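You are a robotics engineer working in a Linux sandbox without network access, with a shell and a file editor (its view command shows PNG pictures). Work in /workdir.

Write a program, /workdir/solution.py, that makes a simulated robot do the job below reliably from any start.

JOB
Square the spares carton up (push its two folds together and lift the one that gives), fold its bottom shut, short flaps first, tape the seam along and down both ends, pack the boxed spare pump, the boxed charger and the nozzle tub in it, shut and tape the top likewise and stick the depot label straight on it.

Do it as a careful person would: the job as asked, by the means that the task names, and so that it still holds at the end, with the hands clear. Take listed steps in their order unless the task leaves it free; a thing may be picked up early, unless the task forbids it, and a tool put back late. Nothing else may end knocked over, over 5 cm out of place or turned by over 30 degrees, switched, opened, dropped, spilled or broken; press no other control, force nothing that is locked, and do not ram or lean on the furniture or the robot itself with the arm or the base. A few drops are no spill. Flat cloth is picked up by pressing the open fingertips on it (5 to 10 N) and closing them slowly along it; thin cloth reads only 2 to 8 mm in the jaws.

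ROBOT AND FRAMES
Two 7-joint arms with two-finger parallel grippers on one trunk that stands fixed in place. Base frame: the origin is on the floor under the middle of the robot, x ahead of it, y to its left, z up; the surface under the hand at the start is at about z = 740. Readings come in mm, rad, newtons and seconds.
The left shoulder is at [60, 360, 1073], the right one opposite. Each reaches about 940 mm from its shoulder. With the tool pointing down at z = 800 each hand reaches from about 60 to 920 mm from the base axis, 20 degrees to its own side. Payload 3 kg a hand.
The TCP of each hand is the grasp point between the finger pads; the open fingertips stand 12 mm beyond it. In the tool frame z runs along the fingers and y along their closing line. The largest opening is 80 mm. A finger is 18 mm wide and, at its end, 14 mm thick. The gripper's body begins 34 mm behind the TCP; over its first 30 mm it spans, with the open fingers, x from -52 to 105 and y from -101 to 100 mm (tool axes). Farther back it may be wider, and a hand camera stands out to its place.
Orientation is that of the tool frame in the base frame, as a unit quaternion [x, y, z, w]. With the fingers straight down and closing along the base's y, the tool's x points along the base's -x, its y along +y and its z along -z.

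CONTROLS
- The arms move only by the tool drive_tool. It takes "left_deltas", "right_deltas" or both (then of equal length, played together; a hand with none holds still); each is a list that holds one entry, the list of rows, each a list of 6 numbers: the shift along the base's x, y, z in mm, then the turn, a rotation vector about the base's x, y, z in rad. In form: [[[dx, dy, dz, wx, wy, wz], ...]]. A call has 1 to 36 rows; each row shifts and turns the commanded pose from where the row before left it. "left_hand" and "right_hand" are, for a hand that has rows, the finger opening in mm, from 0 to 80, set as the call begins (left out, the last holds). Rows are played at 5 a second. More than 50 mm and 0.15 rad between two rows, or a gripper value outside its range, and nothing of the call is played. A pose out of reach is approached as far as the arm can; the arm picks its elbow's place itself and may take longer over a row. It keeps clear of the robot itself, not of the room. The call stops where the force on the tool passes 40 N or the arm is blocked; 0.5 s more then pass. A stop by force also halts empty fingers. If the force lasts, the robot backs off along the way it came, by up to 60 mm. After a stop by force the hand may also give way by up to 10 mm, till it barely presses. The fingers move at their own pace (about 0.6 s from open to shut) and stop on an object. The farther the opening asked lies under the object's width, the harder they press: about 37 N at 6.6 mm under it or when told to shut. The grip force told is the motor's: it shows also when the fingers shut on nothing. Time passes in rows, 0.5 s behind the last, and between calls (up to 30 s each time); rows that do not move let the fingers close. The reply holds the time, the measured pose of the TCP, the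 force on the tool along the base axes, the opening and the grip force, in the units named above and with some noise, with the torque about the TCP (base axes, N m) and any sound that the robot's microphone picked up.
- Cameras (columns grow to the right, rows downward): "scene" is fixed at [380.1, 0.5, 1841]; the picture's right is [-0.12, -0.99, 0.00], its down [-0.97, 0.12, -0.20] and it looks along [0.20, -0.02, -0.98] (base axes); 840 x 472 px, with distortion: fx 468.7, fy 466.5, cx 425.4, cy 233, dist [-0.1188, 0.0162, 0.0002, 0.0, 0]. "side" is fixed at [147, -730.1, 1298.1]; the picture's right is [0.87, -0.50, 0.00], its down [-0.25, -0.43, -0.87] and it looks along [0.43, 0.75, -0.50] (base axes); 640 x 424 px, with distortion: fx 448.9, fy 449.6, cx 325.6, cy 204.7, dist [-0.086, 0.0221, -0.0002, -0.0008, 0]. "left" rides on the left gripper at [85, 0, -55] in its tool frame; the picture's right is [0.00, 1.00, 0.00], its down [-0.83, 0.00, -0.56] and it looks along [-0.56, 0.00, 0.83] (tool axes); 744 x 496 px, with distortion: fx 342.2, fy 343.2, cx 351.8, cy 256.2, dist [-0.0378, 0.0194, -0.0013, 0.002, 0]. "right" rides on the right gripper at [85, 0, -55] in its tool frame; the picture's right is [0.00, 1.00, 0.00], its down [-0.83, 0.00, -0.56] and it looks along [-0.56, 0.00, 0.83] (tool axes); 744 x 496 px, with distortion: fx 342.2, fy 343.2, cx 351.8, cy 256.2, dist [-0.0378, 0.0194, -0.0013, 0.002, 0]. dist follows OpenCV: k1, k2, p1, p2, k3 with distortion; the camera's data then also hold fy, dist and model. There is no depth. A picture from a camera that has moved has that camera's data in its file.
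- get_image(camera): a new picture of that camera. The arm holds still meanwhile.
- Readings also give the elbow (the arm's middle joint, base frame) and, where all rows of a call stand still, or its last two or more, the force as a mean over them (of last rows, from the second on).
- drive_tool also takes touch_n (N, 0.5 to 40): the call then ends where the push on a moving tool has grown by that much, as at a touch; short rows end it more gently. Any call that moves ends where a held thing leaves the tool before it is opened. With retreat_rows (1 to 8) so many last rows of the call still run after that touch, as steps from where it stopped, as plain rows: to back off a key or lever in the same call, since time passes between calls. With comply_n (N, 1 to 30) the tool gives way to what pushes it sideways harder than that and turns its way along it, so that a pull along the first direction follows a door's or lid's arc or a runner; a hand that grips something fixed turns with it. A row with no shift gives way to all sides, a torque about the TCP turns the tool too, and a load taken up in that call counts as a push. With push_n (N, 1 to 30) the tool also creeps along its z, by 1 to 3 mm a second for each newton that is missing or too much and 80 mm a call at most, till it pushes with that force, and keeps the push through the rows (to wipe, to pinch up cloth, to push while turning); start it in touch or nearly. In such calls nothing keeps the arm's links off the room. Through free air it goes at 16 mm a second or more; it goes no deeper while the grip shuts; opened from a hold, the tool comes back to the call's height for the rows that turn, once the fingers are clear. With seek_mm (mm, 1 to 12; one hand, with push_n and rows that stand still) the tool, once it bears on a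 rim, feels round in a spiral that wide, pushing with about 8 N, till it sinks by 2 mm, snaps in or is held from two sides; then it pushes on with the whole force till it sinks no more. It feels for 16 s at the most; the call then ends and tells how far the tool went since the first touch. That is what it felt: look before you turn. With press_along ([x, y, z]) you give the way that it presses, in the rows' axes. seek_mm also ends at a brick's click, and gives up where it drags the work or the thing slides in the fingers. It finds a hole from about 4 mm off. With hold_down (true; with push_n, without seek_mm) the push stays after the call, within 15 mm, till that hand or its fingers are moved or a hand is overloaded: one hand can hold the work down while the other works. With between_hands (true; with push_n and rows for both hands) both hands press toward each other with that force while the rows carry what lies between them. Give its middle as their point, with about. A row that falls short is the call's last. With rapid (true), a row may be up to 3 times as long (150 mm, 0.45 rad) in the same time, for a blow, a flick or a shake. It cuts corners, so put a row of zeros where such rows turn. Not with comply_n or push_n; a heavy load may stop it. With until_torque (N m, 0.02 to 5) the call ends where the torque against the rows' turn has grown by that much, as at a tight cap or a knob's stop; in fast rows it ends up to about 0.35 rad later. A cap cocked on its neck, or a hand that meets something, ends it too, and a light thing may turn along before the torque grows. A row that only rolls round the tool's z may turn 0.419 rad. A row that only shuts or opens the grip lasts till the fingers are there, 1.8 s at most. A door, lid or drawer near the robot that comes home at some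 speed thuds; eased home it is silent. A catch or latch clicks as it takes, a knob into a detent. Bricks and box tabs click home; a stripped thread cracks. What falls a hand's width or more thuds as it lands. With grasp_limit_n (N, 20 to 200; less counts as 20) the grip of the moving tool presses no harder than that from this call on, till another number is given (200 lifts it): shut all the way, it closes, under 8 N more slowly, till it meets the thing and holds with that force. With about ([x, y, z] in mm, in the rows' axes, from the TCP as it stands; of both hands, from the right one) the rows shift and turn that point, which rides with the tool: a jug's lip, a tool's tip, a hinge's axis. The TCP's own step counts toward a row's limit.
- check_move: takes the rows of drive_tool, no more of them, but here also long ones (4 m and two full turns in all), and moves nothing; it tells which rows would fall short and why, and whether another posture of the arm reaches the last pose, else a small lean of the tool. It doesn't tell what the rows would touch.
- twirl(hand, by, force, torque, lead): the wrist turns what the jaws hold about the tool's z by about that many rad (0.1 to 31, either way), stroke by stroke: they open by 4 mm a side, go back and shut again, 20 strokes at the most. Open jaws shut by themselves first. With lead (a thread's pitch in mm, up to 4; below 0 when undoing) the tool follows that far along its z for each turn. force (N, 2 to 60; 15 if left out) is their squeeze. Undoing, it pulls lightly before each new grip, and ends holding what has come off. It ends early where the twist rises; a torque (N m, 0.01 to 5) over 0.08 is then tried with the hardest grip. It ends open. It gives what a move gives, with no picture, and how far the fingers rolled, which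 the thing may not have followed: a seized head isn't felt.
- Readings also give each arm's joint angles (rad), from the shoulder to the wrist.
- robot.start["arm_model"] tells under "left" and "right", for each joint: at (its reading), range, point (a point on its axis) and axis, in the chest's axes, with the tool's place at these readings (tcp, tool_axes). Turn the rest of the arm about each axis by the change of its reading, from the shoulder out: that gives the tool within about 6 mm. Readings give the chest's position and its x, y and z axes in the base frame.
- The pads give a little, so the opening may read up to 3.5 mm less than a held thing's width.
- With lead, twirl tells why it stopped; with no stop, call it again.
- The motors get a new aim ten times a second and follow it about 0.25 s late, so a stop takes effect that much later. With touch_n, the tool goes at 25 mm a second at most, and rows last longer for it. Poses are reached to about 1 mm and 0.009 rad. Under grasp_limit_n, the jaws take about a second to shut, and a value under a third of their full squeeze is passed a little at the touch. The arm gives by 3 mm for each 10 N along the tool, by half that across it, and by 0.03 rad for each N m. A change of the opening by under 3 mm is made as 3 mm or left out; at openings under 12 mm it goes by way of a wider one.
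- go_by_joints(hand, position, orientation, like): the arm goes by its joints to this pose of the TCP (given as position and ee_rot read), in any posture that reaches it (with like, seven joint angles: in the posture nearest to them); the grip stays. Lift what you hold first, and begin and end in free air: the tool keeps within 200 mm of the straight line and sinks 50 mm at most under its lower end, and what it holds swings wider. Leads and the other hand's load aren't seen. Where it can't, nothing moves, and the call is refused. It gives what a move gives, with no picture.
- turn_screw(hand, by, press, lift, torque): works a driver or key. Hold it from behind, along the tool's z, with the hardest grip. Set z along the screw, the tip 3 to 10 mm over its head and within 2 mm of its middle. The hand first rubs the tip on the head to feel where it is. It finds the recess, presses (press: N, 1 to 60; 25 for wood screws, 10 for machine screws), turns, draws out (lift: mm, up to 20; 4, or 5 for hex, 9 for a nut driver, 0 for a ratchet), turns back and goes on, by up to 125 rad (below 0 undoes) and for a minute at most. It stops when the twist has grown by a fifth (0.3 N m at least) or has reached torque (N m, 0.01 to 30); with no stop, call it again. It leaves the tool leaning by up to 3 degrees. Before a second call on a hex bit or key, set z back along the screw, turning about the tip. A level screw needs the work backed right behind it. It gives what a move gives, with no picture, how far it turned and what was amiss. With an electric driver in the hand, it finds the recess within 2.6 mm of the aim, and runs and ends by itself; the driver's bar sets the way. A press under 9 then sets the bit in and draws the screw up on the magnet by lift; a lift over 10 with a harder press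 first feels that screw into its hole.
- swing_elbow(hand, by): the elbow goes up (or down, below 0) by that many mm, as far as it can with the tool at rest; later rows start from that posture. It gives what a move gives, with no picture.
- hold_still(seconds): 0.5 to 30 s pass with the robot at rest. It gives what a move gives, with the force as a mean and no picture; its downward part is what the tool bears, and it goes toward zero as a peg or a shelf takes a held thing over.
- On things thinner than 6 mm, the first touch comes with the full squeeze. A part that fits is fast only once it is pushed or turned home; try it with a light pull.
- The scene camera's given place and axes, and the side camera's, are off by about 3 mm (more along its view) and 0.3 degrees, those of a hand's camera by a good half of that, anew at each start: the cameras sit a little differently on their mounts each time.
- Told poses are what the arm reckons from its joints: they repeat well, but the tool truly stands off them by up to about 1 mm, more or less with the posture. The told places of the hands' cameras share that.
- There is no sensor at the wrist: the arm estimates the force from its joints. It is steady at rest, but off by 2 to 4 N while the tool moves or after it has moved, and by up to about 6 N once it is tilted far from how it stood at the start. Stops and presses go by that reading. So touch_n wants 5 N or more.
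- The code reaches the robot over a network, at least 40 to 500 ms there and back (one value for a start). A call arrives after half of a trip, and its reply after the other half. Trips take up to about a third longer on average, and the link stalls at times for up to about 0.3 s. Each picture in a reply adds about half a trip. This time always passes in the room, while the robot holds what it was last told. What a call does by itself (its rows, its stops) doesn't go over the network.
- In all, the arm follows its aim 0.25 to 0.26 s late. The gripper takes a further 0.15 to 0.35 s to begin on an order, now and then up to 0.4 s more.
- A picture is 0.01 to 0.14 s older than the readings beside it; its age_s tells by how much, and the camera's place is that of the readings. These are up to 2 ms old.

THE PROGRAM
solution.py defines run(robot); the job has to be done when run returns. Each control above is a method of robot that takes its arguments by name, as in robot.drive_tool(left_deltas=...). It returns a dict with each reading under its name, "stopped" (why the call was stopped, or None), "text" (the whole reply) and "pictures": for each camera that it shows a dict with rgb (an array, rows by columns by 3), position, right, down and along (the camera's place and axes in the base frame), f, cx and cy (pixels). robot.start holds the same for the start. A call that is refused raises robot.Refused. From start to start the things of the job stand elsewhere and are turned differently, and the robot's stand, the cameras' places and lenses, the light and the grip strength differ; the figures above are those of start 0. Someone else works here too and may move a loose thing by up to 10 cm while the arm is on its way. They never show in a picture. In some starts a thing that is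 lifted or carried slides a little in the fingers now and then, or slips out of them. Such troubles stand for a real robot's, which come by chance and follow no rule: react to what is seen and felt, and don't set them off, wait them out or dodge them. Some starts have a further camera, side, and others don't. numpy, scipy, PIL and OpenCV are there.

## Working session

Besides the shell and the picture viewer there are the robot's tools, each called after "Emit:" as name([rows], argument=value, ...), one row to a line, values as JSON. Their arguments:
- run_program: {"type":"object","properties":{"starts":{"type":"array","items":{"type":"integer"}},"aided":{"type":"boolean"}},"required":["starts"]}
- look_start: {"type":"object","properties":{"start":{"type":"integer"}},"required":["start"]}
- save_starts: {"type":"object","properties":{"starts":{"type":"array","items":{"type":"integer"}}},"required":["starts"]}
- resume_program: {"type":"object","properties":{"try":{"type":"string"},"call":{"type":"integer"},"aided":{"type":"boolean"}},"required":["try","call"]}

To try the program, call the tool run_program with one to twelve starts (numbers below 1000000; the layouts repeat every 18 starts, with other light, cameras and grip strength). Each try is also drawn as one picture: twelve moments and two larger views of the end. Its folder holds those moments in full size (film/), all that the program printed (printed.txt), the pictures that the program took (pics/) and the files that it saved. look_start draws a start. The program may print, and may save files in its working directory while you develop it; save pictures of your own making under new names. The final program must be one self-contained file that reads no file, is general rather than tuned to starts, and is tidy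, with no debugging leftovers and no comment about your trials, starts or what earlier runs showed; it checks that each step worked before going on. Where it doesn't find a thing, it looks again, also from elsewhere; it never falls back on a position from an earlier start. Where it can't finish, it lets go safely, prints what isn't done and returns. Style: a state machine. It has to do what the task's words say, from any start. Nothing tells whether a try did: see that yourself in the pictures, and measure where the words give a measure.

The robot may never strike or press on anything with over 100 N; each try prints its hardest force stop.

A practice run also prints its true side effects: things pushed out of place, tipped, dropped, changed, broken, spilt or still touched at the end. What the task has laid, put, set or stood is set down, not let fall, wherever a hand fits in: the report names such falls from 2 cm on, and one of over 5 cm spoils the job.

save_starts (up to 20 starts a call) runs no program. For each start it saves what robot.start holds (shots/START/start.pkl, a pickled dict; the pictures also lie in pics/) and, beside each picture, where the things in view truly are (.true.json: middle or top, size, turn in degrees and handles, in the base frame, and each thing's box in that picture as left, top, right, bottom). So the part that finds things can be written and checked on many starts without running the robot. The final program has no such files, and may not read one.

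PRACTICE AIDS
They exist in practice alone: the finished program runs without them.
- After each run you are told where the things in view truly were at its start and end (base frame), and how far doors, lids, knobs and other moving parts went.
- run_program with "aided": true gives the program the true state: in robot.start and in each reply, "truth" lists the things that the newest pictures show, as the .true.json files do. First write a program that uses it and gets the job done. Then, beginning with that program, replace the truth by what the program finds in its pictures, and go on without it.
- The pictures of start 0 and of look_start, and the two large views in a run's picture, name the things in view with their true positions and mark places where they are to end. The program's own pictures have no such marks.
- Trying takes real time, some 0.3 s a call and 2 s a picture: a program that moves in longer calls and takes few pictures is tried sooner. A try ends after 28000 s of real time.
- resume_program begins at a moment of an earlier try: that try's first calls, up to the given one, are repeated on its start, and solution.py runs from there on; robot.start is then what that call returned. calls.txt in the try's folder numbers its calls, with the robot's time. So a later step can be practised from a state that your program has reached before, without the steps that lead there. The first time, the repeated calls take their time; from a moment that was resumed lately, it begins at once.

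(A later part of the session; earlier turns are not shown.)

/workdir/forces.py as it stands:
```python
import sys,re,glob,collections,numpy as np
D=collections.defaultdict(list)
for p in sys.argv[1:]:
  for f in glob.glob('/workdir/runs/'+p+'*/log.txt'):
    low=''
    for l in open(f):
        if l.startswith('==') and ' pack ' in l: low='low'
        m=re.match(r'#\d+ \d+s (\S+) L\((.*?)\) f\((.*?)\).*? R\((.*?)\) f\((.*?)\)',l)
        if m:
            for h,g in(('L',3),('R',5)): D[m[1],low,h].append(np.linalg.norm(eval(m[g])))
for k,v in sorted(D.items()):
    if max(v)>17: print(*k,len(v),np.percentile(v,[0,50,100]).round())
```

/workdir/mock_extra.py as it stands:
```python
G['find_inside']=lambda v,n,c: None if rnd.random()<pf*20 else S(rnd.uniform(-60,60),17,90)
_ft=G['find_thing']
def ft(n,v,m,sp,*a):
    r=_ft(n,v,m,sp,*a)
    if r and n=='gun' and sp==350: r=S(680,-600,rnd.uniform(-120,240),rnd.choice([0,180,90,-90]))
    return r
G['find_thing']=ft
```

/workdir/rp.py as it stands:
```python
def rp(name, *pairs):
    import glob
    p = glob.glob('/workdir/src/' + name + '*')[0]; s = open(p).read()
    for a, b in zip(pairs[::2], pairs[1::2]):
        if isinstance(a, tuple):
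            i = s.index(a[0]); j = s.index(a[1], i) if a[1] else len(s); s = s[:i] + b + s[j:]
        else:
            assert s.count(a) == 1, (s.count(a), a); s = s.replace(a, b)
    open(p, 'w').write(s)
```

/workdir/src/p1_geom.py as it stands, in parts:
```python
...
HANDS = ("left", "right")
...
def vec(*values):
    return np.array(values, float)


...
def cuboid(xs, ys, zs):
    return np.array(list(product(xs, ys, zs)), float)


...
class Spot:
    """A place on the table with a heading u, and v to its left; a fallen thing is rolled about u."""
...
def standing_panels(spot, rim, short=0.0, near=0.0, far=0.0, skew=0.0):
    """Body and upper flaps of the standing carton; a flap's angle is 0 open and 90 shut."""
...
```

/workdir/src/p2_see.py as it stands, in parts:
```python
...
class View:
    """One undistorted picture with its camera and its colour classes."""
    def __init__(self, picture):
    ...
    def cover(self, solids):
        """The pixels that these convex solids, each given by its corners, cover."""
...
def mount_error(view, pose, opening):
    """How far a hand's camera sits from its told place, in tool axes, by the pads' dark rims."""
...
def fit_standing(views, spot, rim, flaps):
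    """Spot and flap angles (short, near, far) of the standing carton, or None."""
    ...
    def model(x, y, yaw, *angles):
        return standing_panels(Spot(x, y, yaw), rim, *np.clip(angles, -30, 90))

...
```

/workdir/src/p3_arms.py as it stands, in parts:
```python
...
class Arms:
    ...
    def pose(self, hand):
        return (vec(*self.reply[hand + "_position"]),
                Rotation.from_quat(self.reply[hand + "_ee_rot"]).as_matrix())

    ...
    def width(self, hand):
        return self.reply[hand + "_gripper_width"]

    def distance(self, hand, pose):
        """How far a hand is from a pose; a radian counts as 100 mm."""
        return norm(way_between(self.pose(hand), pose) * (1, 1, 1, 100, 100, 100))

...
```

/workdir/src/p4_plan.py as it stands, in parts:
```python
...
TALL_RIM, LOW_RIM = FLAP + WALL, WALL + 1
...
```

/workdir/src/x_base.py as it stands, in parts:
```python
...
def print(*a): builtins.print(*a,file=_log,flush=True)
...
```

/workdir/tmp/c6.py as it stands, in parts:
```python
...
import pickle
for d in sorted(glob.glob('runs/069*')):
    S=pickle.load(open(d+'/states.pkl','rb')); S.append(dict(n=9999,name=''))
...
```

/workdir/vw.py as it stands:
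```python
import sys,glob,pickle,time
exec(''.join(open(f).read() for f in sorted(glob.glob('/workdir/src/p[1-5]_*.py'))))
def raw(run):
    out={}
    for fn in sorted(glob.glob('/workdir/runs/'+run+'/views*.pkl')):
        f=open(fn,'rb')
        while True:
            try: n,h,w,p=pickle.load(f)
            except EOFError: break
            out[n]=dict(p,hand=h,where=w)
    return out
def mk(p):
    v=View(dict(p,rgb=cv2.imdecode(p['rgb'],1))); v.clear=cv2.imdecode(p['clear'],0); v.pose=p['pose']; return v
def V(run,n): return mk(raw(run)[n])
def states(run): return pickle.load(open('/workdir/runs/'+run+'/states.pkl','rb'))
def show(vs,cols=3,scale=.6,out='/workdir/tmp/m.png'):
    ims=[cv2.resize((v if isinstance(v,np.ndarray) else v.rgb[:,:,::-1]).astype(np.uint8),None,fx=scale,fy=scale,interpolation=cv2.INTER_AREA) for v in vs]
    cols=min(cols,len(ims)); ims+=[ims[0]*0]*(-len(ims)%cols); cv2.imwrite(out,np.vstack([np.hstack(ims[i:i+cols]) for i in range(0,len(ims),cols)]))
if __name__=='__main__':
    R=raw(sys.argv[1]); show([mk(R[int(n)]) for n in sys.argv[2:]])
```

```bash
cd /workdir && cat mock.py | head -80; cat tmp/t1.py; ls runs | tail -20; ls shots | wc -l
```

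```text
"""Offline smoke test of solution.py: a robot that follows its rows, fake perception, random faults."""
import sys,os,random,numpy as np,io,contextlib,traceback,functools
from scipy.spatial.transform import Rotation as R
os.makedirs('/workdir/tmp/mock',exist_ok=True); os.chdir('/workdir/tmp/mock')
code=compile(open('/workdir/solution.py').read(),'solution.py','exec'); seen=set(); cache={}
G={'__name__':'__main__'}; exec(code,G); S=G['Spot']
def one(seed,pf):
    rnd=random.Random(seed)
    def frames():
        f=sys._getframe()
        while f: yield f; f=f.f_back
    class Robot:
        class Refused(Exception): pass
        def __init__(s):
            s.p={h:np.array([500.,y,1040]) for h,y in(('left',200),('right',-200))}; s.r={h:R.from_quat([0,1,0,0]) for h in s.p}; s.w={h:80 for h in s.p}; s.n=0; s.start=s.reply()
        def reply(s,stop=None):
            s.n+=1; assert s.n<20000
            d=dict(stopped=stop,text='heard: snap',time=s.n)
            fr=[f for f in frames() if f.f_code.co_name=='press_roller']
            for h in s.p:
                f=[0,10 if h=='left' else -10,0]
                if fr and '_' in fr[0].f_locals: f[1]+=fr[0].f_locals['_']*2*fr[0].f_locals['way']
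                d.update({h+'_position':s.p[h].copy(),h+'_ee_rot':s.r[h].as_quat(),h+'_contact_force':f,h+'_gripper_width':s.w[h],h+'_joint angles':[0]*7,h+'_ft_torque':[0]*3})
            return d
        def drive_tool(s,**k):
            assert len({len(k[a][0]) for a in k if a.endswith('deltas')})==1
            for h in s.p:
                if h+'_hand' in k:
                    assert h+'_deltas' in k and 0<=k[h+'_hand']<=80; s.w[h]=k[h+'_hand']
                    for f in frames():
                        if f.f_code.co_name=='take': s.w[h]=G['GRIP_WIDTHS'][f.f_locals['name']]
                for row in k.get(h+'_deltas',[[]])[0]:
                    assert len(k[h+'_deltas'][0])<=36 and np.linalg.norm(row[:3])<=50 and np.linalg.norm(row[3:])<=.15
                    s.p[h]=s.p[h]+row[:3]; s.r[h]=R.from_rotvec(row[3:])*s.r[h]
            if rnd.random()<pf: return s.reply('force')
            if rnd.random()<pf: s.w={h:0 for h in s.w}; return s.reply('the held thing left the tool')
            return s.reply()
        def go_by_joints(s,hand,position,orientation,like):
            assert len(like)==7
            if rnd.random()<pf: raise s.Refused('no')
            s.p[hand]=np.array(position); s.r[hand]=R.from_quat(orientation); return s.reply()
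        def hold_still(s,seconds): return s.reply()
        def swing_elbow(s,hand,by): return s.reply()
    bad=lambda v:None if rnd.random()<pf*3 else v
    th=dict(gun=S(630,-510,10),tub=S(833,-87),pump=S(487,130,37),charger=S(709,240,39),label=S(746,85,15))
    G['Arms'].look=lambda s,h:None
    def memo(n):
        g=G[n]
        def f(*a):
            k=(n,repr(a))
            if k not in cache: cache[k]=g(*a)
            return cache[k]
        G[n]=f
    for n in('plan_standing','plan_flat','plan_far_grasp','plan_tub_spot','plan_grasp')*(seed==0): memo(n)
    G.update(find_table_edge=lambda v:418.,find_lying=lambda v,m:bad((S(600,-100,-100),2.)),fit_lying=lambda v,s,sh:bad((s,sh)),
        find_thing=lambda n,v,m,sp,*a:bad(th[n] if sp==300 else m),find_tub=lambda v,m,s:bad(m),fit_standing=lambda v,s,r,f:bad((s,np.array(f))),
        tape_cover=lambda *a:np.ones(7)*(rnd.random()>pf*20),share_inside=lambda *a:float(rnd.random()>pf*20))
    exec(open('/workdir/mock_extra.py').read(),dict(G=G,rnd=rnd,pf=pf,bad=bad,np=np,S=S))
    def tr(f,e,a):
        if f.f_code.co_filename!='solution.py' or not(f.f_code.co_qualname.startswith(('Job','Arms.c','Arms.t','Arms.me'))): return None
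        seen.add(f.f_lineno); return tr
    o=io.StringIO(); r=Robot(); sys.settrace(tr)
    try:
        with contextlib.redirect_stdout(o): G['run'](r)
    finally: sys.settrace(None)
    log=open('log.txt').read() if '_log' in G else ''
    if '!CRASH' in log: print(log[log.index('!CRASH'):][-900:]); sys.exit(1)
    return '%d:%d%s'%(r.n,o.getvalue().count('Trouble'),'x' if 'Not done' in o.getvalue() else '')
print([one(k,0 if k==0 else 0.01) for k in range(int(sys.argv[1]) if sys.argv[1:] else 6)])
if sys.argv[2:]:
    import dis
    L=open('/workdir/solution.py').read().splitlines()
    def lines(c):
        for k in c.co_consts:
            if hasattr(k,'co_code'):
                if k.co_qualname.startswith('Job.'): yield from (l for _,l in dis.findlinestarts(k) if l)
                yield from lines(k)
    for l in sorted(set(lines(code))-seen): print(l,L[l-1].strip()[:90])
import sys,time,glob; sys.path.insert(0,'/workdir')
from dev import load,survey
exec(open('src/p1_geom.py').read()+open('src/p2_see.py').read())
def fingers(pose,w):
    out=[]
    for s in(-1,1):
        knee=cuboid((-11,11),(s*(w/2-1),s*(w/2+20)),(-14,))
        out+= [np.vstack([knee,cuboid((-11,11),(s*(w/2-1),s*(w/2+16)),(13,))]), np.vstack([knee,cuboid((-16,16),(s*(w/2+8),s*(w/2+50)),(-40,))])]
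    return [pose[0]+p@pose[1].T for p in out]
def view(f):
    c=load(f); v=View(c)
    R=np.column_stack([c['right'],c['down'],c['along']])@np.array([[0,1,0],[-cos(34.2),0,-sin(34.2)],[-sin(34.2),0,cos(34.2)]])
    p=(c['position']-R@vec(85,0,-55),R); v.e=mount_error(v,p,80); v.place=v.place+R@v.e; v.hide(fingers(p,80)); return v
def err(s,t,per=360,dy=0):
    if s is None: return 'NONE'
    return '%5.1f %5.1f %5.1f'%(s.x-t['centre'][0],s.y-t['centre'][1],wrap(s.yaw-t['yaw']-dy,per))
if __name__=='__main__':
  E=[]
  for k in range(18):
    d,T=survey(k); F=[f for f in sorted(glob.glob(d+'/pics/*.png')) if '/000_' not in f and 'scene' not in f]
    vs=[view(f) for f in F]; t=time.time(); S=vs[:2]; mid=Spot(650,-150)
    E+=[vs[0].e,vs[1].e]; print(np.std([v.e for v in vs[::2]],0).max().round(1),end=' ')
    ly=find_lying(S,mid)
    if "gun" in sys.argv: print(k,*[(err(g,T["red tape gun"]),g and g.roll) for g in (find_gun(S,Spot(650,-500),250),find_gun([vs[3]],Spot(*T["red tape gun"]["centre"][:2]),100))],"%.1fs"%(time.time()-t)); continue
    print(k,'edge',find_table_edge(S),'| C',ly and err(ly[0],T['spares carton'])+' %.1f'%ly[1],'| G',err(find_gun(S,Spot(650,-500),250),T['red tape gun']),'/',err(find_gun([vs[3]],Spot(*T['red tape gun']['centre'][:2]),100),T['red tape gun']),'| T',err(find_tub(S,mid,500),T['nozzle tub'])[:11],'/',err(find_tub([vs[5]],Spot(*T['nozzle tub']['centre'][:2]),100),T['nozzle tub'])[:11],'%.1fs'%(time.time()-t))
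  print(np.mean(E,0),np.std(E,0))
  #=v.rgb[:,:,::-1].copy(); im[v.clear==0]*=vec(1,.5,1); cv2.imwrite('tmp/a.png',im)
068_start42
068_start43
068_start44
068_start45
068_start46
068_start47
069_start45
069_start46
069_start48
069_start49
069_start50
069_start51
069_start52
069_start53
070_start46
070_start49
070_start51
070_start54
070_start55
070_start56
18
```

```bash
cd /workdir && cat > tmp/c1.py <<'E'
from vw import *
import re
for run in sorted(glob.glob('runs/070*'))+sorted(glob.glob('runs/069*')):
    run=run[5:]; R=raw(run)
    L=open('runs/'+run+'/log.txt').read().splitlines()
    out=[]
    for l in L:
        m=re.match(r'  >(\d+) fit_standing carton S\((.*?)\) \[(.*?)\]',l)
        if m and int(m[1]) in R and int(m[1])-1 in R and 'look' in R[int(m[1])]['where']+'look':
            sp=Spot(*eval(m[2])); fl=[float(a) for a in m[3].split()]
            for n in (int(m[1])-1,int(m[1])):
                v=mk(R[n]); c=(cv2.erode(v.cover(standing_panels(sp,TALL_RIM,*fl)),np.ones((9,9),np.uint8))&v.clear)>0
                rd=v.log[...,0]-v.log[...,1]; ye=v.log[...,1]-v.log[...,2]
                t=(cv2.dilate(c.astype(np.uint8),np.ones((41,41),np.uint8))==0)&(v.clear>0)&v.green
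                out.append('%s r %s y %s | tab r %.2f y %.2f'%(R[n]['hand'][0],np.percentile(rd[c],[3,50,97]).round(2).tolist(),np.percentile(ye[c],[3,50,97]).round(2).tolist(),np.median(rd[t]),np.median(ye[t])))
            break
    print(run); print('\n'.join(re.sub(r'(\.\d\d)\d+',r'\1',o) for o in out))
E
PYTHONPATH=. python3 tmp/c1.py
```

```text
Traceback (most recent call last):
  File "/workdir/tmp/c1.py", line 1, in <module>
    from vw import *
  File "/workdir/vw.py", line 2, in <module>
    exec(''.join(open(f).read() for f in sorted(glob.glob('/workdir/src/p[1-5]_*.py'))))
    ~~~~^^^^^^^^^^^^^^^^^^^^^^^^^^^^^^^^^^^^^^^^^^^^^^^^^^^^^^^^^^^^^^^^^^^^^^^^^^^^^^^^
  File "<string>", line 12, in <module>
ModuleNotFoundError: No module named 'cv2'
```

```bash
cd /workdir && echo $PYTHONPATH; PYTHONPATH=.:$PYTHONPATH python3 tmp/c1.py
```

```text
070_start46
l r [-0.59, 0.14, 0.18] y [0.25, 0.32, 0.4] | tab r -0.74 y 0.31
r r [-0.45, 0.08, 0.16] y [0.21, 0.27, 0.39] | tab r -0.62 y 0.23
070_start49
l r [-0.53, 0.17, 0.2] y [0.29, 0.37, 0.46] | tab r -0.74 y 0.36
r r [-0.21, 0.2, 0.26] y [0.29, 0.35, 0.51] | tab r -0.60 y 0.33
070_start51
l r [-0.63, 0.16, 0.2] y [0.25, 0.33, 0.44] | tab r -0.76 y 0.32
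r r [-0.41, 0.18, 0.24] y [0.24, 0.31, 0.42] | tab r -0.59 y 0.27
070_start54
l r [-0.66, 0.13, 0.18] y [0.19, 0.25, 0.35] | tab r -0.82 y 0.25
r r [-0.75, 0.12, 0.16] y [0.2, 0.27, 0.35] | tab r -0.72 y 0.23
070_start55
l r [-0.72, 0.16, 0.19] y [0.21, 0.27, 0.38] | tab r -0.80 y 0.28
r r [-0.61, 0.2, 0.24] y [0.23, 0.31, 0.39] | tab r -0.58 y 0.25
070_start56
l r [-0.74, 0.04, 0.08] y [0.18, 0.23, 0.29] | tab r -0.85 y 0.22
r r [-0.56, 0.07, 0.13] y [0.2, 0.25, 0.33] | tab r -0.67 y 0.21
069_start45

069_start46

069_start48

069_start49

069_start50

069_start51

069_start52

069_start53
```

```bash
cd /workdir && cat > tmp/c2.py <<'E'
from vw import *
import re
ims=[]
def fing(v,p):
    place,axes=p['pose']; w=p['width']
    c=v.cover([place+cuboid((9,),s*(w/2+vec(4,11)),(-8,8))@axes.T for s in(-1,1)])>0
    rd=v.log[...,0]-v.log[...,1]; ye=v.log[...,1]-v.log[...,2]
    return c,np.median(rd[c]),np.median(ye[c]),np.median(v.rgb[c])
for run in sorted(glob.glob('runs/070*')):
    run=run[5:]; R=raw(run)
    for h in HANDS:
        o=[]
        for n,p in list(R.items()):
            if p['hand']==h:
                v=mk(p); c,a,b,l=fing(v,p); o.append((a,b,l))
                if len(o)==1 and h=='left':
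                    im=v.rgb[:,:,::-1].copy(); im[c]=(255,0,255); ims.append(im)
        o=np.array(o); print(run,h,o[0].round(2),np.median(o,0).round(2),o.std(0).round(3))
show(ims[:6],3,.5)
E
python3 tmp/c2.py
```

```text
070_start46 left [-8.000e-02 -2.000e-02  5.957e+01] [-8.000e-02 -1.000e-02  6.817e+01] [2.0000e-02 1.0000e-02 1.6293e+01]
070_start46 right [-0.12 -0.08 59.22] [-8.000e-02 -4.000e-02  7.175e+01] [3.7000e-02 2.2000e-02 2.2515e+01]
070_start49 left [-0.05  0.   47.52] [-5.000e-02  3.000e-02  6.733e+01] [ 0.027  0.026 20.582]
070_start49 right [-4.000e-02 -0.000e+00  4.685e+01] [1.000e-02 4.000e-02 5.651e+01] [4.2000e-02 2.4000e-02 2.7961e+01]
070_start51 left [-7.000e-02 -3.000e-02  6.244e+01] [-0.07  0.   51.92] [ 0.025  0.018 16.647]
070_start51 right [-6.000e-02 -5.000e-02  5.139e+01] [-6.000e-02 -2.000e-02  5.092e+01] [ 0.03   0.024 18.904]
070_start54 left [-0.1  -0.09 59.67] [-0.08 -0.08 69.12] [2.000e-02 1.200e-02 1.847e+01]
070_start54 right [-0.12 -0.09 54.12] [-7.000e-02 -6.000e-02  8.208e+01] [3.3000e-02 8.0000e-03 2.0483e+01]
070_start55 left [-0.07 -0.08 40.73] [-0.07 -0.05 47.42] [ 0.024  0.022 16.555]
070_start55 right [-4.000e-02 -6.000e-02  4.663e+01] [-0.000e+00 -2.000e-02  5.359e+01] [3.8000e-02 1.8000e-02 2.6423e+01]
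070_start56 left [-0.18 -0.11 74.58] [-0.17 -0.09 83.91] [2.2000e-02 1.5000e-02 2.4287e+01]
070_start56 right [-0.15 -0.1  60.82] [-0.15 -0.07 67.23] [3.6000e-02 1.7000e-02 1.8871e+01]
```

View /workdir/tmp/m.png

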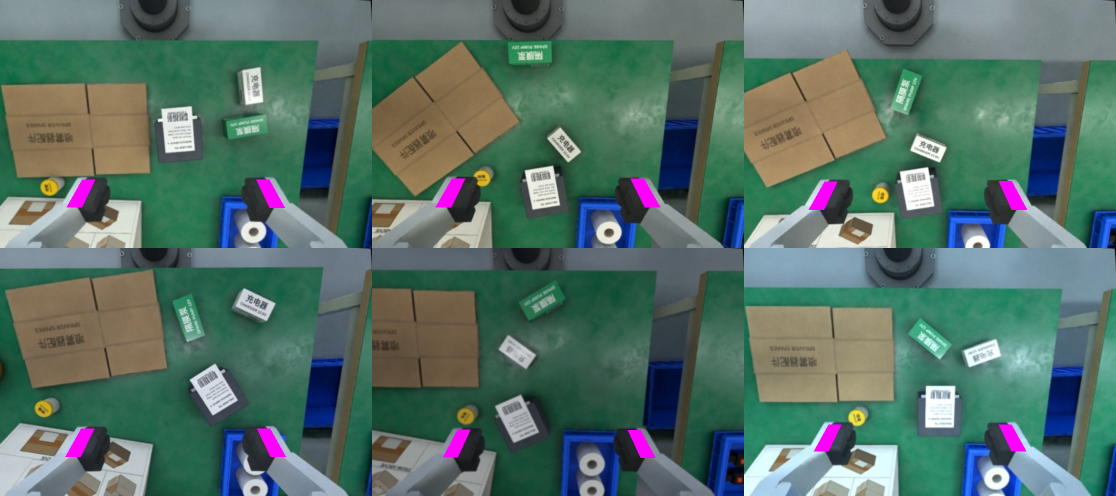

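```bash
cd /workdir && cat > tmp/e1.py <<'E'
from rp import rp
rp('p2',
'''    def __init__(self, picture):
''','''    def __init__(self, picture, shift=0, cast=0):
''',
'''self.place = vec(*picture["position"])''','''self.place = vec(*picture["position"]) + shift''',
'''self.log = np.log(self.rgb + 4)''','''self.log = np.log(self.rgb + 4) - np.float32(cast)''',
'''def climb(score''','''def colour_cast(view, pose, opening):
    """How a hand's camera tints the grey fingers, as a logarithm for each colour."""
    fingers = view.cover([pose[0] + cuboid((9,), s * (opening / 2 + vec(4, 11)), (-8, 8)) @ pose[1].T
                          for s in (-1, 1)])
    return np.median((view.log - view.log[:, :, 1:2])[fingers > 0], axis=0) - FINGER_TINT


def climb(score''',
'''def without_glare(mask):''','''FINGER_TINT = vec(-0.07, 0, 0.04)


def without_glare(mask):''',
'''    if filled(views, masks, model(*numbers)) < 0.75:''','''    if filled(views, [view.brown | view.grey for view in views], model(*numbers)) < 0.75:''')
rp('p3',
'''        view = View(self.robot.get_image(camera=hand)["pictures"][hand])
        place, axes = self.pose(hand)
        if hand not in self.mount:
            self.mount[hand] = mount_error(view, (place, axes), self.width(hand))
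        view.place += axes @ self.mount[hand]
''','''        picture = self.robot.get_image(camera=hand)["pictures"][hand]
        place, axes = self.pose(hand)
        if hand not in self.flaws:
            self.flaws[hand] = [measure(View(picture), (place, axes), self.width(hand))
                                for measure in (mount_error, colour_cast)]
        shift, cast = self.flaws[hand]
        view = View(picture, axes @ shift, cast)
''','self.mount = {}','self.flaws = {}')
rp('tail','self.arms.mount = s["mount"]','self.arms.flaws = {h: m if isinstance(m, list) else [m, 0] for h, m in s["mount"].items()}',
'mount=dict(self.arms.mount)','mount=dict(self.arms.flaws)',
'p["pose"] = self.pose(hand);','p["cast"] = self.flaws[hand][1]; p["pose"] = self.pose(hand);')
E
python3 tmp/e1.py
python3 - <<'E'
s=open('/workdir/vw.py').read()
s=s.replace('''            out[n]=dict(p,hand=h,where=w)
    return out''','''            out[n]=dict(p,hand=h,where=w)
    C={}
    for n in sorted(out):
        p=out[n]
        if 'cast' not in p:
            if p['hand'] not in C: C[p['hand']]=colour_cast(mk(p),p['pose'],p['width'])
            p['cast']=C[p['hand']]
    return out''').replace("v=View(dict(p,rgb=cv2.imdecode(p['rgb'],1)));","v=View(dict(p,rgb=cv2.imdecode(p['rgb'],1)),0,p.get('cast',0));")
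open('/workdir/vw.py','w').write(s)
s=open('/workdir/tmp/t1.py').read()
s=s.replace("v.e=mount_error(v,p,80); v.place=v.place+R@v.e;","e=mount_error(v,p,80); v=View(c,R@e,colour_cast(v,p,80)); v.e=e;")
open('/workdir/tmp/t1.py','w').write(s)
E
cat > tmp/c3.py <<'E'
from vw import *
import re
# replay every fit_standing of the runs, with the fill
_f=filled
def filled(*a):
    global last; last=_f(*a); return last
for run in sorted(glob.glob('runs/'+sys.argv[1]+'*')):
    run=run[5:]; R=raw(run); L=open('runs/'+run+'/log.txt').read().splitlines(); rim=TALL_RIM; sp=None; out=[]
    for l in L:
        if l.startswith('==') and 'turn_over' in l: rim=LOW_RIM
        m=re.match(r'  >(\d+) fit_standing carton (?:S\((.*?)\) \[(.*?)\]|None)',l)
        if m:
            if m[2]: sp=Spot(*eval(m[2])); fl=[float(a) for a in m[3].split()]
            n=int(m[1]); vs=[mk(R[k]) for k in (n-1,n) if k in R]
            r=fit_standing(vs,sp,rim,fl); out.append('%s%d:%.2f/%s'%('' if m[2] else '*',len(vs),last,r and '%.0f'%r[0].distance(sp)))
    print(run,*out)
E
python3 tmp/c3.py 070_start[45]6; python3 tmp/t1.py
```

```text
0.0 0 edge 368.0 | C  -0.9  -1.4  -0.3 1.8 | G   0.8  -3.7   0.2 /   1.1  -2.7   0.4 | T   0.2  -2.4 /   0.5  -2.5 1.4s
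0.0 1 edge 368.0 | C  -0.8   2.3   0.3 1.7 | G   1.4   2.8   1.0 /   1.9   1.4   0.7 | T NONE /  -0.8   1.2 1.4s
0.0 2 edge 416.0 | C  -1.3   0.1  -0.1 0.6 | G   1.1  -2.2  -0.3 /   1.3  -1.6   0.6 | T  -0.5  -1.9 /  -0.3  -1.4 1.4s
0.0 3 edge 418.0 | C  -1.3   1.1   0.4 2.0 | G   2.1   0.3   1.7 /   1.5   0.5   0.9 | T NONE /   0.0  -0.6 1.3s
0.1 4 edge 368.0 | C  -1.3  -0.7   0.5 0.9 | G   0.7  -1.6  -0.1 /   1.1  -2.6   0.2 | T  -1.5  -0.2 /   0.7  -0.5 1.4s
0.0 5 edge 418.0 | C  -1.2  -0.4   0.0 2.3 | G  -0.7  -0.7   0.6 /   0.1  -0.7   0.5 | T  -1.3  -2.4 /  -1.0  -1.7 1.2s
0.0 6 edge 366.0 | C  -0.8  -0.1   0.3 1.6 | G  -0.1  -1.3   0.4 /   0.4  -1.4   0.7 | T  -0.7  -1.7 /  -1.7  -0.8 1.4s
0.1 7 edge 418.0 | C  -0.5   1.4  -0.3 2.4 | G   0.8  -0.8  -0.4 /   0.8  -1.2   0.3 | T  -0.7  -0.7 /  -0.0  -1.4 1.3s
0.0 8 edge 418.0 | C  -0.7   0.9   0.4 1.9 | G   1.4   0.7   0.0 /   1.6  -1.1   0.0 | T   0.7  -3.0 /  -0.3   0.3 1.2s
0.0 9 edge 370.0 | C   0.6  -2.1  -0.0 2.3 | G   2.7  -3.5   0.3 /   2.6  -2.7   0.7 | T   1.3  -2.0 /   1.5  -2.2 1.3s
0.0 10 edge 418.0 | C  -1.0   1.4   0.2 2.2 | G   0.2   0.1   0.7 /   1.4   0.4   0.9 | T  -0.7  -1.7 /  -0.6  -0.0 1.3s
0.0 11 edge 418.0 | C  -1.2  -0.3  -0.3 2.0 | G   1.1  -0.4   0.6 /   1.5  -0.9   0.5 | T  -0.9  -1.7 /   0.3  -0.3 1.3s
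0.0 12 edge 418.0 | C  -0.2   0.5   0.0 1.5 | G   2.0  -1.9  -0.2 /   1.1  -1.2   0.4 | T   0.2  -0.8 /   1.2  -0.3 1.4s
0.1 13 edge 420.0 | C  -0.6   0.9  -0.2 0.5 | G   0.9  -0.3  -0.0 /   1.0   0.3   0.4 | T   2.0   0.1 /   1.1   0.1 1.3s
0.1 14 edge 368.0 | C  -1.8  -0.0  -0.1 2.0 | G   0.0  -0.4   0.8 /   0.0  -1.4   0.2 | T  -0.7   0.6 /  -0.6  -1.0 1.3s
0.1 15 edge 470.0 | C  -0.4  -0.3   0.5 1.1 | G   1.2  -0.2   1.3 /   1.9  -0.5   0.9 | T   1.1   0.1 /   0.4  -1.0 1.4s
0.0 16 edge 418.0 | C  -0.6   1.5  -0.2 1.9 | G   0.1  -1.7  -0.1 /   1.5  -1.2   0.3 | T   1.9   0.1 /  -0.2  -0.4 1.3s
0.1 17 edge 418.0 | C  -1.6   0.3   0.1 0.9 | G   1.2   1.4   0.7 /   1.5   0.1   0.3 | T  -0.2   0.5 /   0.9   0.4 1.3s
[-0.11828704  0.04884259  0.3599537 ] [1.2881266  1.266181   1.59256788]Traceback (most recent call last):
  File "/workdir/tmp/c3.py", line 15, in <module>
    r=fit_standing(vs,sp,rim,fl); out.append('%s%d:%.2f/%s'%('' if m[2] else '*',len(vs),last,r and '%.0f'%r[0].distance(sp)))
                                                                                         ^^^^
NameError: name 'last' is not defined. Did you mean: 'list'?
```

```bash
cd /workdir && sed -i 's/^for run in sorted/import vw; vw.filled=filled\nfor run in sorted/' tmp/c3.py && python3 tmp/c3.py '070_start[45]6'
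cat > tmp/c4.py <<'E'
from vw import *
ims=[]
for run in sorted(glob.glob('runs/070*')):
    R=raw(run[5:])
    for n,p in R.items():
        if 'stick_label' in p['where']: ims.append(mk(p)); print(run,n,p['pose'][0].round()); break
show(ims[:4],2,.7)
E
python3 tmp/c4.py
```

```text
070_start46 2:0.92/0 2:0.95/2 1:0.97/0 2:0.96/0 2:0.97/0 1:0.99/0 2:0.93/0 1:0.97/0 2:0.93/0 1:0.96/0 2:0.93/0 2:0.92/0 2:0.86/0 2:0.94/0 1:0.95/0 2:0.95/2 *2:0.95/2 2:0.97/0 *2:0.95/1 2:0.97/1 *2:0.95/2 2:0.97/0 *2:0.95/1 2:0.97/1 *2:0.95/3 2:0.97/0 *2:0.95/2 2:0.97/1 *2:0.95/1 2:0.97/1 *2:0.95/4 2:0.97/1 *2:0.95/4 2:0.97/0 *2:0.95/1 2:0.97/2 *2:0.95/3 2:0.97/0 *2:0.95/3 2:0.97/0 *2:0.95/4 2:0.97/0 *2:0.95/3 2:0.97/1 *2:0.95/2 2:0.96/0
070_start56 2:0.92/0 2:0.95/1 1:0.96/9 2:0.96/1 2:0.97/3 1:0.99/7 *2:0.92/9 2:0.91/2 *2:0.93/3 2:0.91/4 *2:0.93/1 2:0.91/8 *2:0.93/2 2:0.91/5 *2:0.93/2 2:0.91/6 *2:0.93/2 2:0.91/8 *2:0.93/2 2:0.91/9 *2:0.93/4 2:0.91/6 2:0.93/0 1:0.97/3 *2:0.92/5 2:0.91/8 *2:0.92/5 2:0.91/9 *2:0.93/4 2:0.91/8 *2:0.93/3 2:0.91/10 *2:0.92/6 2:0.91/9 *2:0.92/5 2:0.91/8 *2:0.93/5 2:0.91/10 *2:0.93/5 2:0.91/9 *2:0.93/5 2:0.91/8 *2:0.92/6 2:0.91/10 *2:0.93/4 2:0.91/10 *2:0.92/6 2:0.91/10 *2:0.92/6 2:0.91/8 *2:0.92/7 2:0.91/9 *2:0.92/6 2:0.91/11
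runs/070_start46 370 [ 654. -413. 1004.]
runs/070_start49 371 [ 652. -410. 1004.]
runs/070_start51 422 [ 705. -396. 1004.]
runs/070_start54 402 [ 604. -384. 1004.]
runs/070_start55 348 [ 604. -471. 1004.]
```

View /workdir/tmp/m.png

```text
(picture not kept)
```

```bash
cd /workdir && grep -E '^!' runs/069*/log.txt runs/070*/log.txt | grep -v "not in sight" | cut -c6-150 | sed 's/\/log.txt//' ; python3 forces.py 069 070
```

```text
069_start46:!STOP stopped in row 2 (left hand): the arm was blocked (hand on something outside); the commanded pose is now the measured o
069_start46:!TROUBLE pack the carton has moved
069_start46:!TROUBLE pack the carton has moved
069_start46:!TROUBLE pack the carton has moved
069_start46:!TROUBLE pack the carton has moved
069_start48:!STOP stopped in row 12 (left hand): the held thing left the tool; the commanded pose is now the measured one
069_start48:!TROUBLE pack the charger slipped out of the left hand
069_start48:!TROUBLE pack the charger is not seen in the carton
069_start48:!TROUBLE pack the fingers missed the tub
069_start48:!STOP stopped in row 5 (right hand): the held thing left the tool; the commanded pose is now the measured one
069_start48:!TROUBLE take_gun the gun slipped out of the right hand
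069_start48:!TROUBLE check_tape no strip runs along the seam and down both ends yet
069_start49:!TROUBLE arrange the flat carton did not follow the fingers
069_start49:!TROUBLE pack the left hand fell short by 27 mm
069_start49:!TROUBLE take_label go_by_joints was refused: it found no way there; nothing moved
069_start49:!TROUBLE take_label go_by_joints was refused: it found no way there; nothing moved
069_start49:!TROUBLE take_label go_by_joints was refused: it found no way there; nothing moved
069_start49:!TROUBLE take_label go_by_joints was refused: it found no way there; nothing moved
069_start50:!STOP stopped in row 10 (right hand): the held thing left the tool; the commanded pose is now the measured one
069_start50:!TROUBLE take_gun the gun slipped out of the right hand
069_start50:!TROUBLE check_tape no strip runs along the seam and down both ends yet
069_start50:!STOP stopped in row 32 (right hand): the held thing left the tool; the commanded pose is now the measured one
069_start50:!TROUBLE take_gun the gun slipped out of the right hand
069_start50:!TROUBLE recover the gun is nowhere to be seen
069_start50:!TROUBLE recover the gun is nowhere to be seen
069_start50:!TROUBLE recover the gun is nowhere to be seen
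069_start50:!TROUBLE recover the gun is nowhere to be seen
069_start51:!TROUBLE tape the right hand fell short by 17 mm
069_start51:!TROUBLE check_tape no strip runs along the seam and down both ends yet
069_start51:!STOP stopped in row 34 (right hand): the held thing left the tool; the commanded pose is now the measured one
069_start51:!TROUBLE return_gun the gun slipped out of the right hand
069_start51:!STOP stopped in row 9 (left hand): the force on the tool passed its limit at 53 N (the readings are from after the stop); th
069_start51:!TROUBLE pack stopped in row 9 (left hand): the force on the tool passed its limit at 53 N (the readings are from after the s
069_start51:!TROUBLE pack the left hand fell short by 11 mm
069_start51:!TROUBLE repack go_by_joints was refused: it found no way there; nothing moved
069_start51:!TROUBLE repack go_by_joints was refused: it found no way there; nothing moved
069_start51:!TROUBLE repack go_by_joints was refused: it found no way there; nothing moved
069_start51:!TROUBLE repack go_by_joints was refused: it found no way there; nothing moved
069_start53:!TROUBLE arrange the flat carton did not follow the fingers
070_start46:!STOP stopped in row 2 (left hand): the arm was blocked (hand on something outside); the commanded pose is now the measured o
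070_start46:!STOP stopped in row 10 (right hand): the force on the tool passed its limit at 40 N (the readings are from after the stop); 
070_start46:!TROUBLE fold stopped in row 10 (right hand): the force on the tool passed its limit at 40 N (the readings are from after the
070_start49:!TROUBLE arrange the flat carton did not follow the fingers
070_start49:!TROUBLE tape the right hand fell short by 13 mm
070_start49:!TROUBLE stick_label the right hand fell short by 240 mm
070_start49:!TROUBLE take_label the carton stands in the way
070_start49:!TROUBLE take_label the carton stands in the way
070_start49:!TROUBLE take_label the carton stands in the way
070_start49:!TROUBLE take_label the carton stands in the way
070_start51:!TROUBLE arrange the flat carton did not follow the fingers
070_start51:!TROUBLE fetch_tub the fingers missed the tub
070_start51:!TROUBLE stick_label the right hand fell short by 248 mm
070_start51:!TROUBLE recover go_by_joints was refused: it found no way there; nothing moved
070_start51:!TROUBLE recover go_by_joints was refused: it found no way there; nothing moved
070_start51:!TROUBLE take_label the label is nowhere to be seen
070_start51:!TROUBLE take_label the label is nowhere to be seen
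070_start51:!TROUBLE take_label the label is nowhere to be seen
070_start51:!TROUBLE take_label the label is nowhere to be seen
070_start54:!STOP stopped in row 9 (left hand): the force on the tool passed its limit at 40 N (the readings are from after the stop); th
070_start54:!TROUBLE pack stopped in row 9 (left hand): the force on the tool passed its limit at 40 N (the readings are from after the s
070_start54:!STOP stopped in row 6 (left hand): the force on the tool passed its limit at 40 N (the readings are from after the stop); th
070_start54:!TROUBLE tape stopped in row 6 (left hand): the force on the tool passed its limit at 40 N (the readings are from after the s
070_start54:!TROUBLE check_tape no strip runs along the seam and down both ends yet
070_start54:!TROUBLE stick_label the right hand fell short by 238 mm
070_start54:!TROUBLE recover go_by_joints was refused: it found no way there; nothing moved
070_start54:!TROUBLE recover go_by_joints was refused: it found no way there; nothing moved
070_start54:!TROUBLE recover go_by_joints was refused: it found no way there; nothing moved
070_start54:!TROUBLE recover go_by_joints was refused: it found no way there; nothing moved
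arrange:10  L 19 [11. 16. 21.]
arrange:10  R 19 [ 9. 14. 21.]
arrange:11  L 19 [ 9. 14. 19.]
arrange:11  R 19 [ 8. 13. 18.]
begin_strip:10  L 14 [12. 14. 17.]
begin_strip:10 low L 10 [12. 15. 18.]
begin_strip:3  L 14 [12. 15. 19.]
begin_strip:3 low L 10 [13. 16. 19.]
begin_strip:6  L 14 [12. 15. 20.]
begin_strip:6 low L 10 [14. 17. 19.]
begin_strip:7  L 14 [12. 15. 19.]
begin_strip:7 low L 10 [13. 17. 19.]
begin_strip:8  L 14 [11. 14. 18.]
begin_strip:8 low L 10 [14. 16. 19.]
clear_hands:6  R 52 [ 0.  1. 19.]
clear_hands:8 low L 53 [ 0.  2. 36.]
end_strip:10  L 21 [ 1. 17. 19.]
end_strip:10 low L 14 [17. 19. 24.]
end_strip:4  L 15 [13. 17. 21.]
end_strip:4 low L 10 [18. 20. 24.]
end_strip:6  L 15 [13. 17. 19.]
end_strip:6 low L 10 [16. 19. 22.]
fetch_tub:24  R 12 [ 0.  1. 25.]
fetch_tub:25  R 24 [ 0.  2. 19.]
lift_fold:10  R 14 [ 8. 13. 19.]
lift_fold:9  R 14 [11. 15. 21.]
place:10  L 2 [16. 17. 18.]
place:10 low L 13 [13. 16. 19.]
place:10 low R 13 [13. 15. 18.]
place:8  L 2 [20. 21. 23.]
place:8 low L 13 [15. 20. 25.]
place:8 low R 13 [13. 15. 17.]
press_roller:3  L 27 [12. 16. 20.]
press_roller:3 low L 20 [14. 19. 24.]
press_roller:7  L 254 [12. 15. 20.]
press_roller:7 low L 177 [13. 17. 24.]
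push_folds:11  L 14 [25. 28. 31.]
push_folds:11  R 14 [21. 24. 27.]
stand_up:14  R 14 [10. 12. 17.]
stand_up:18  L 14 [10. 14. 17.]
stick_label:15 low R 6 [12. 15. 20.]
stick_label:16 low R 12 [12. 15. 20.]
stick_label:17 low R 6 [12. 15. 20.]
stick_label:18 low R 6 [11. 15. 20.]
stow:9 low L 23 [ 1.  4. 32.]
take_label:14 low L 13 [ 2. 15. 22.]
take_label:16 low L 14 [ 2. 14. 18.]
tape:10  L 14 [13. 15. 20.]
tape:10 low L 11 [10. 16. 18.]
tape:23  L 14 [13. 18. 20.]
tape:23 low L 10 [17. 20. 24.]
tape:27  L 17 [ 1. 15. 19.]
tape:27 low L 10 [17. 19. 24.]
turn_over:11  L 13 [13. 16. 19.]
turn_over:11  R 13 [13. 16. 20.]
turn_over:12  L 26 [13. 15. 20.]
turn_over:12  R 26 [12. 15. 22.]
turn_over:14  L 13 [12. 15. 19.]
turn_over:14  R 13 [12. 15. 19.]
turn_over:16  L 13 [14. 17. 25.]
turn_over:16  R 13 [12. 15. 21.]
turn_over:8  L 13 [13. 19. 21.]
turn_over:8  R 13 [13. 14. 18.]
```

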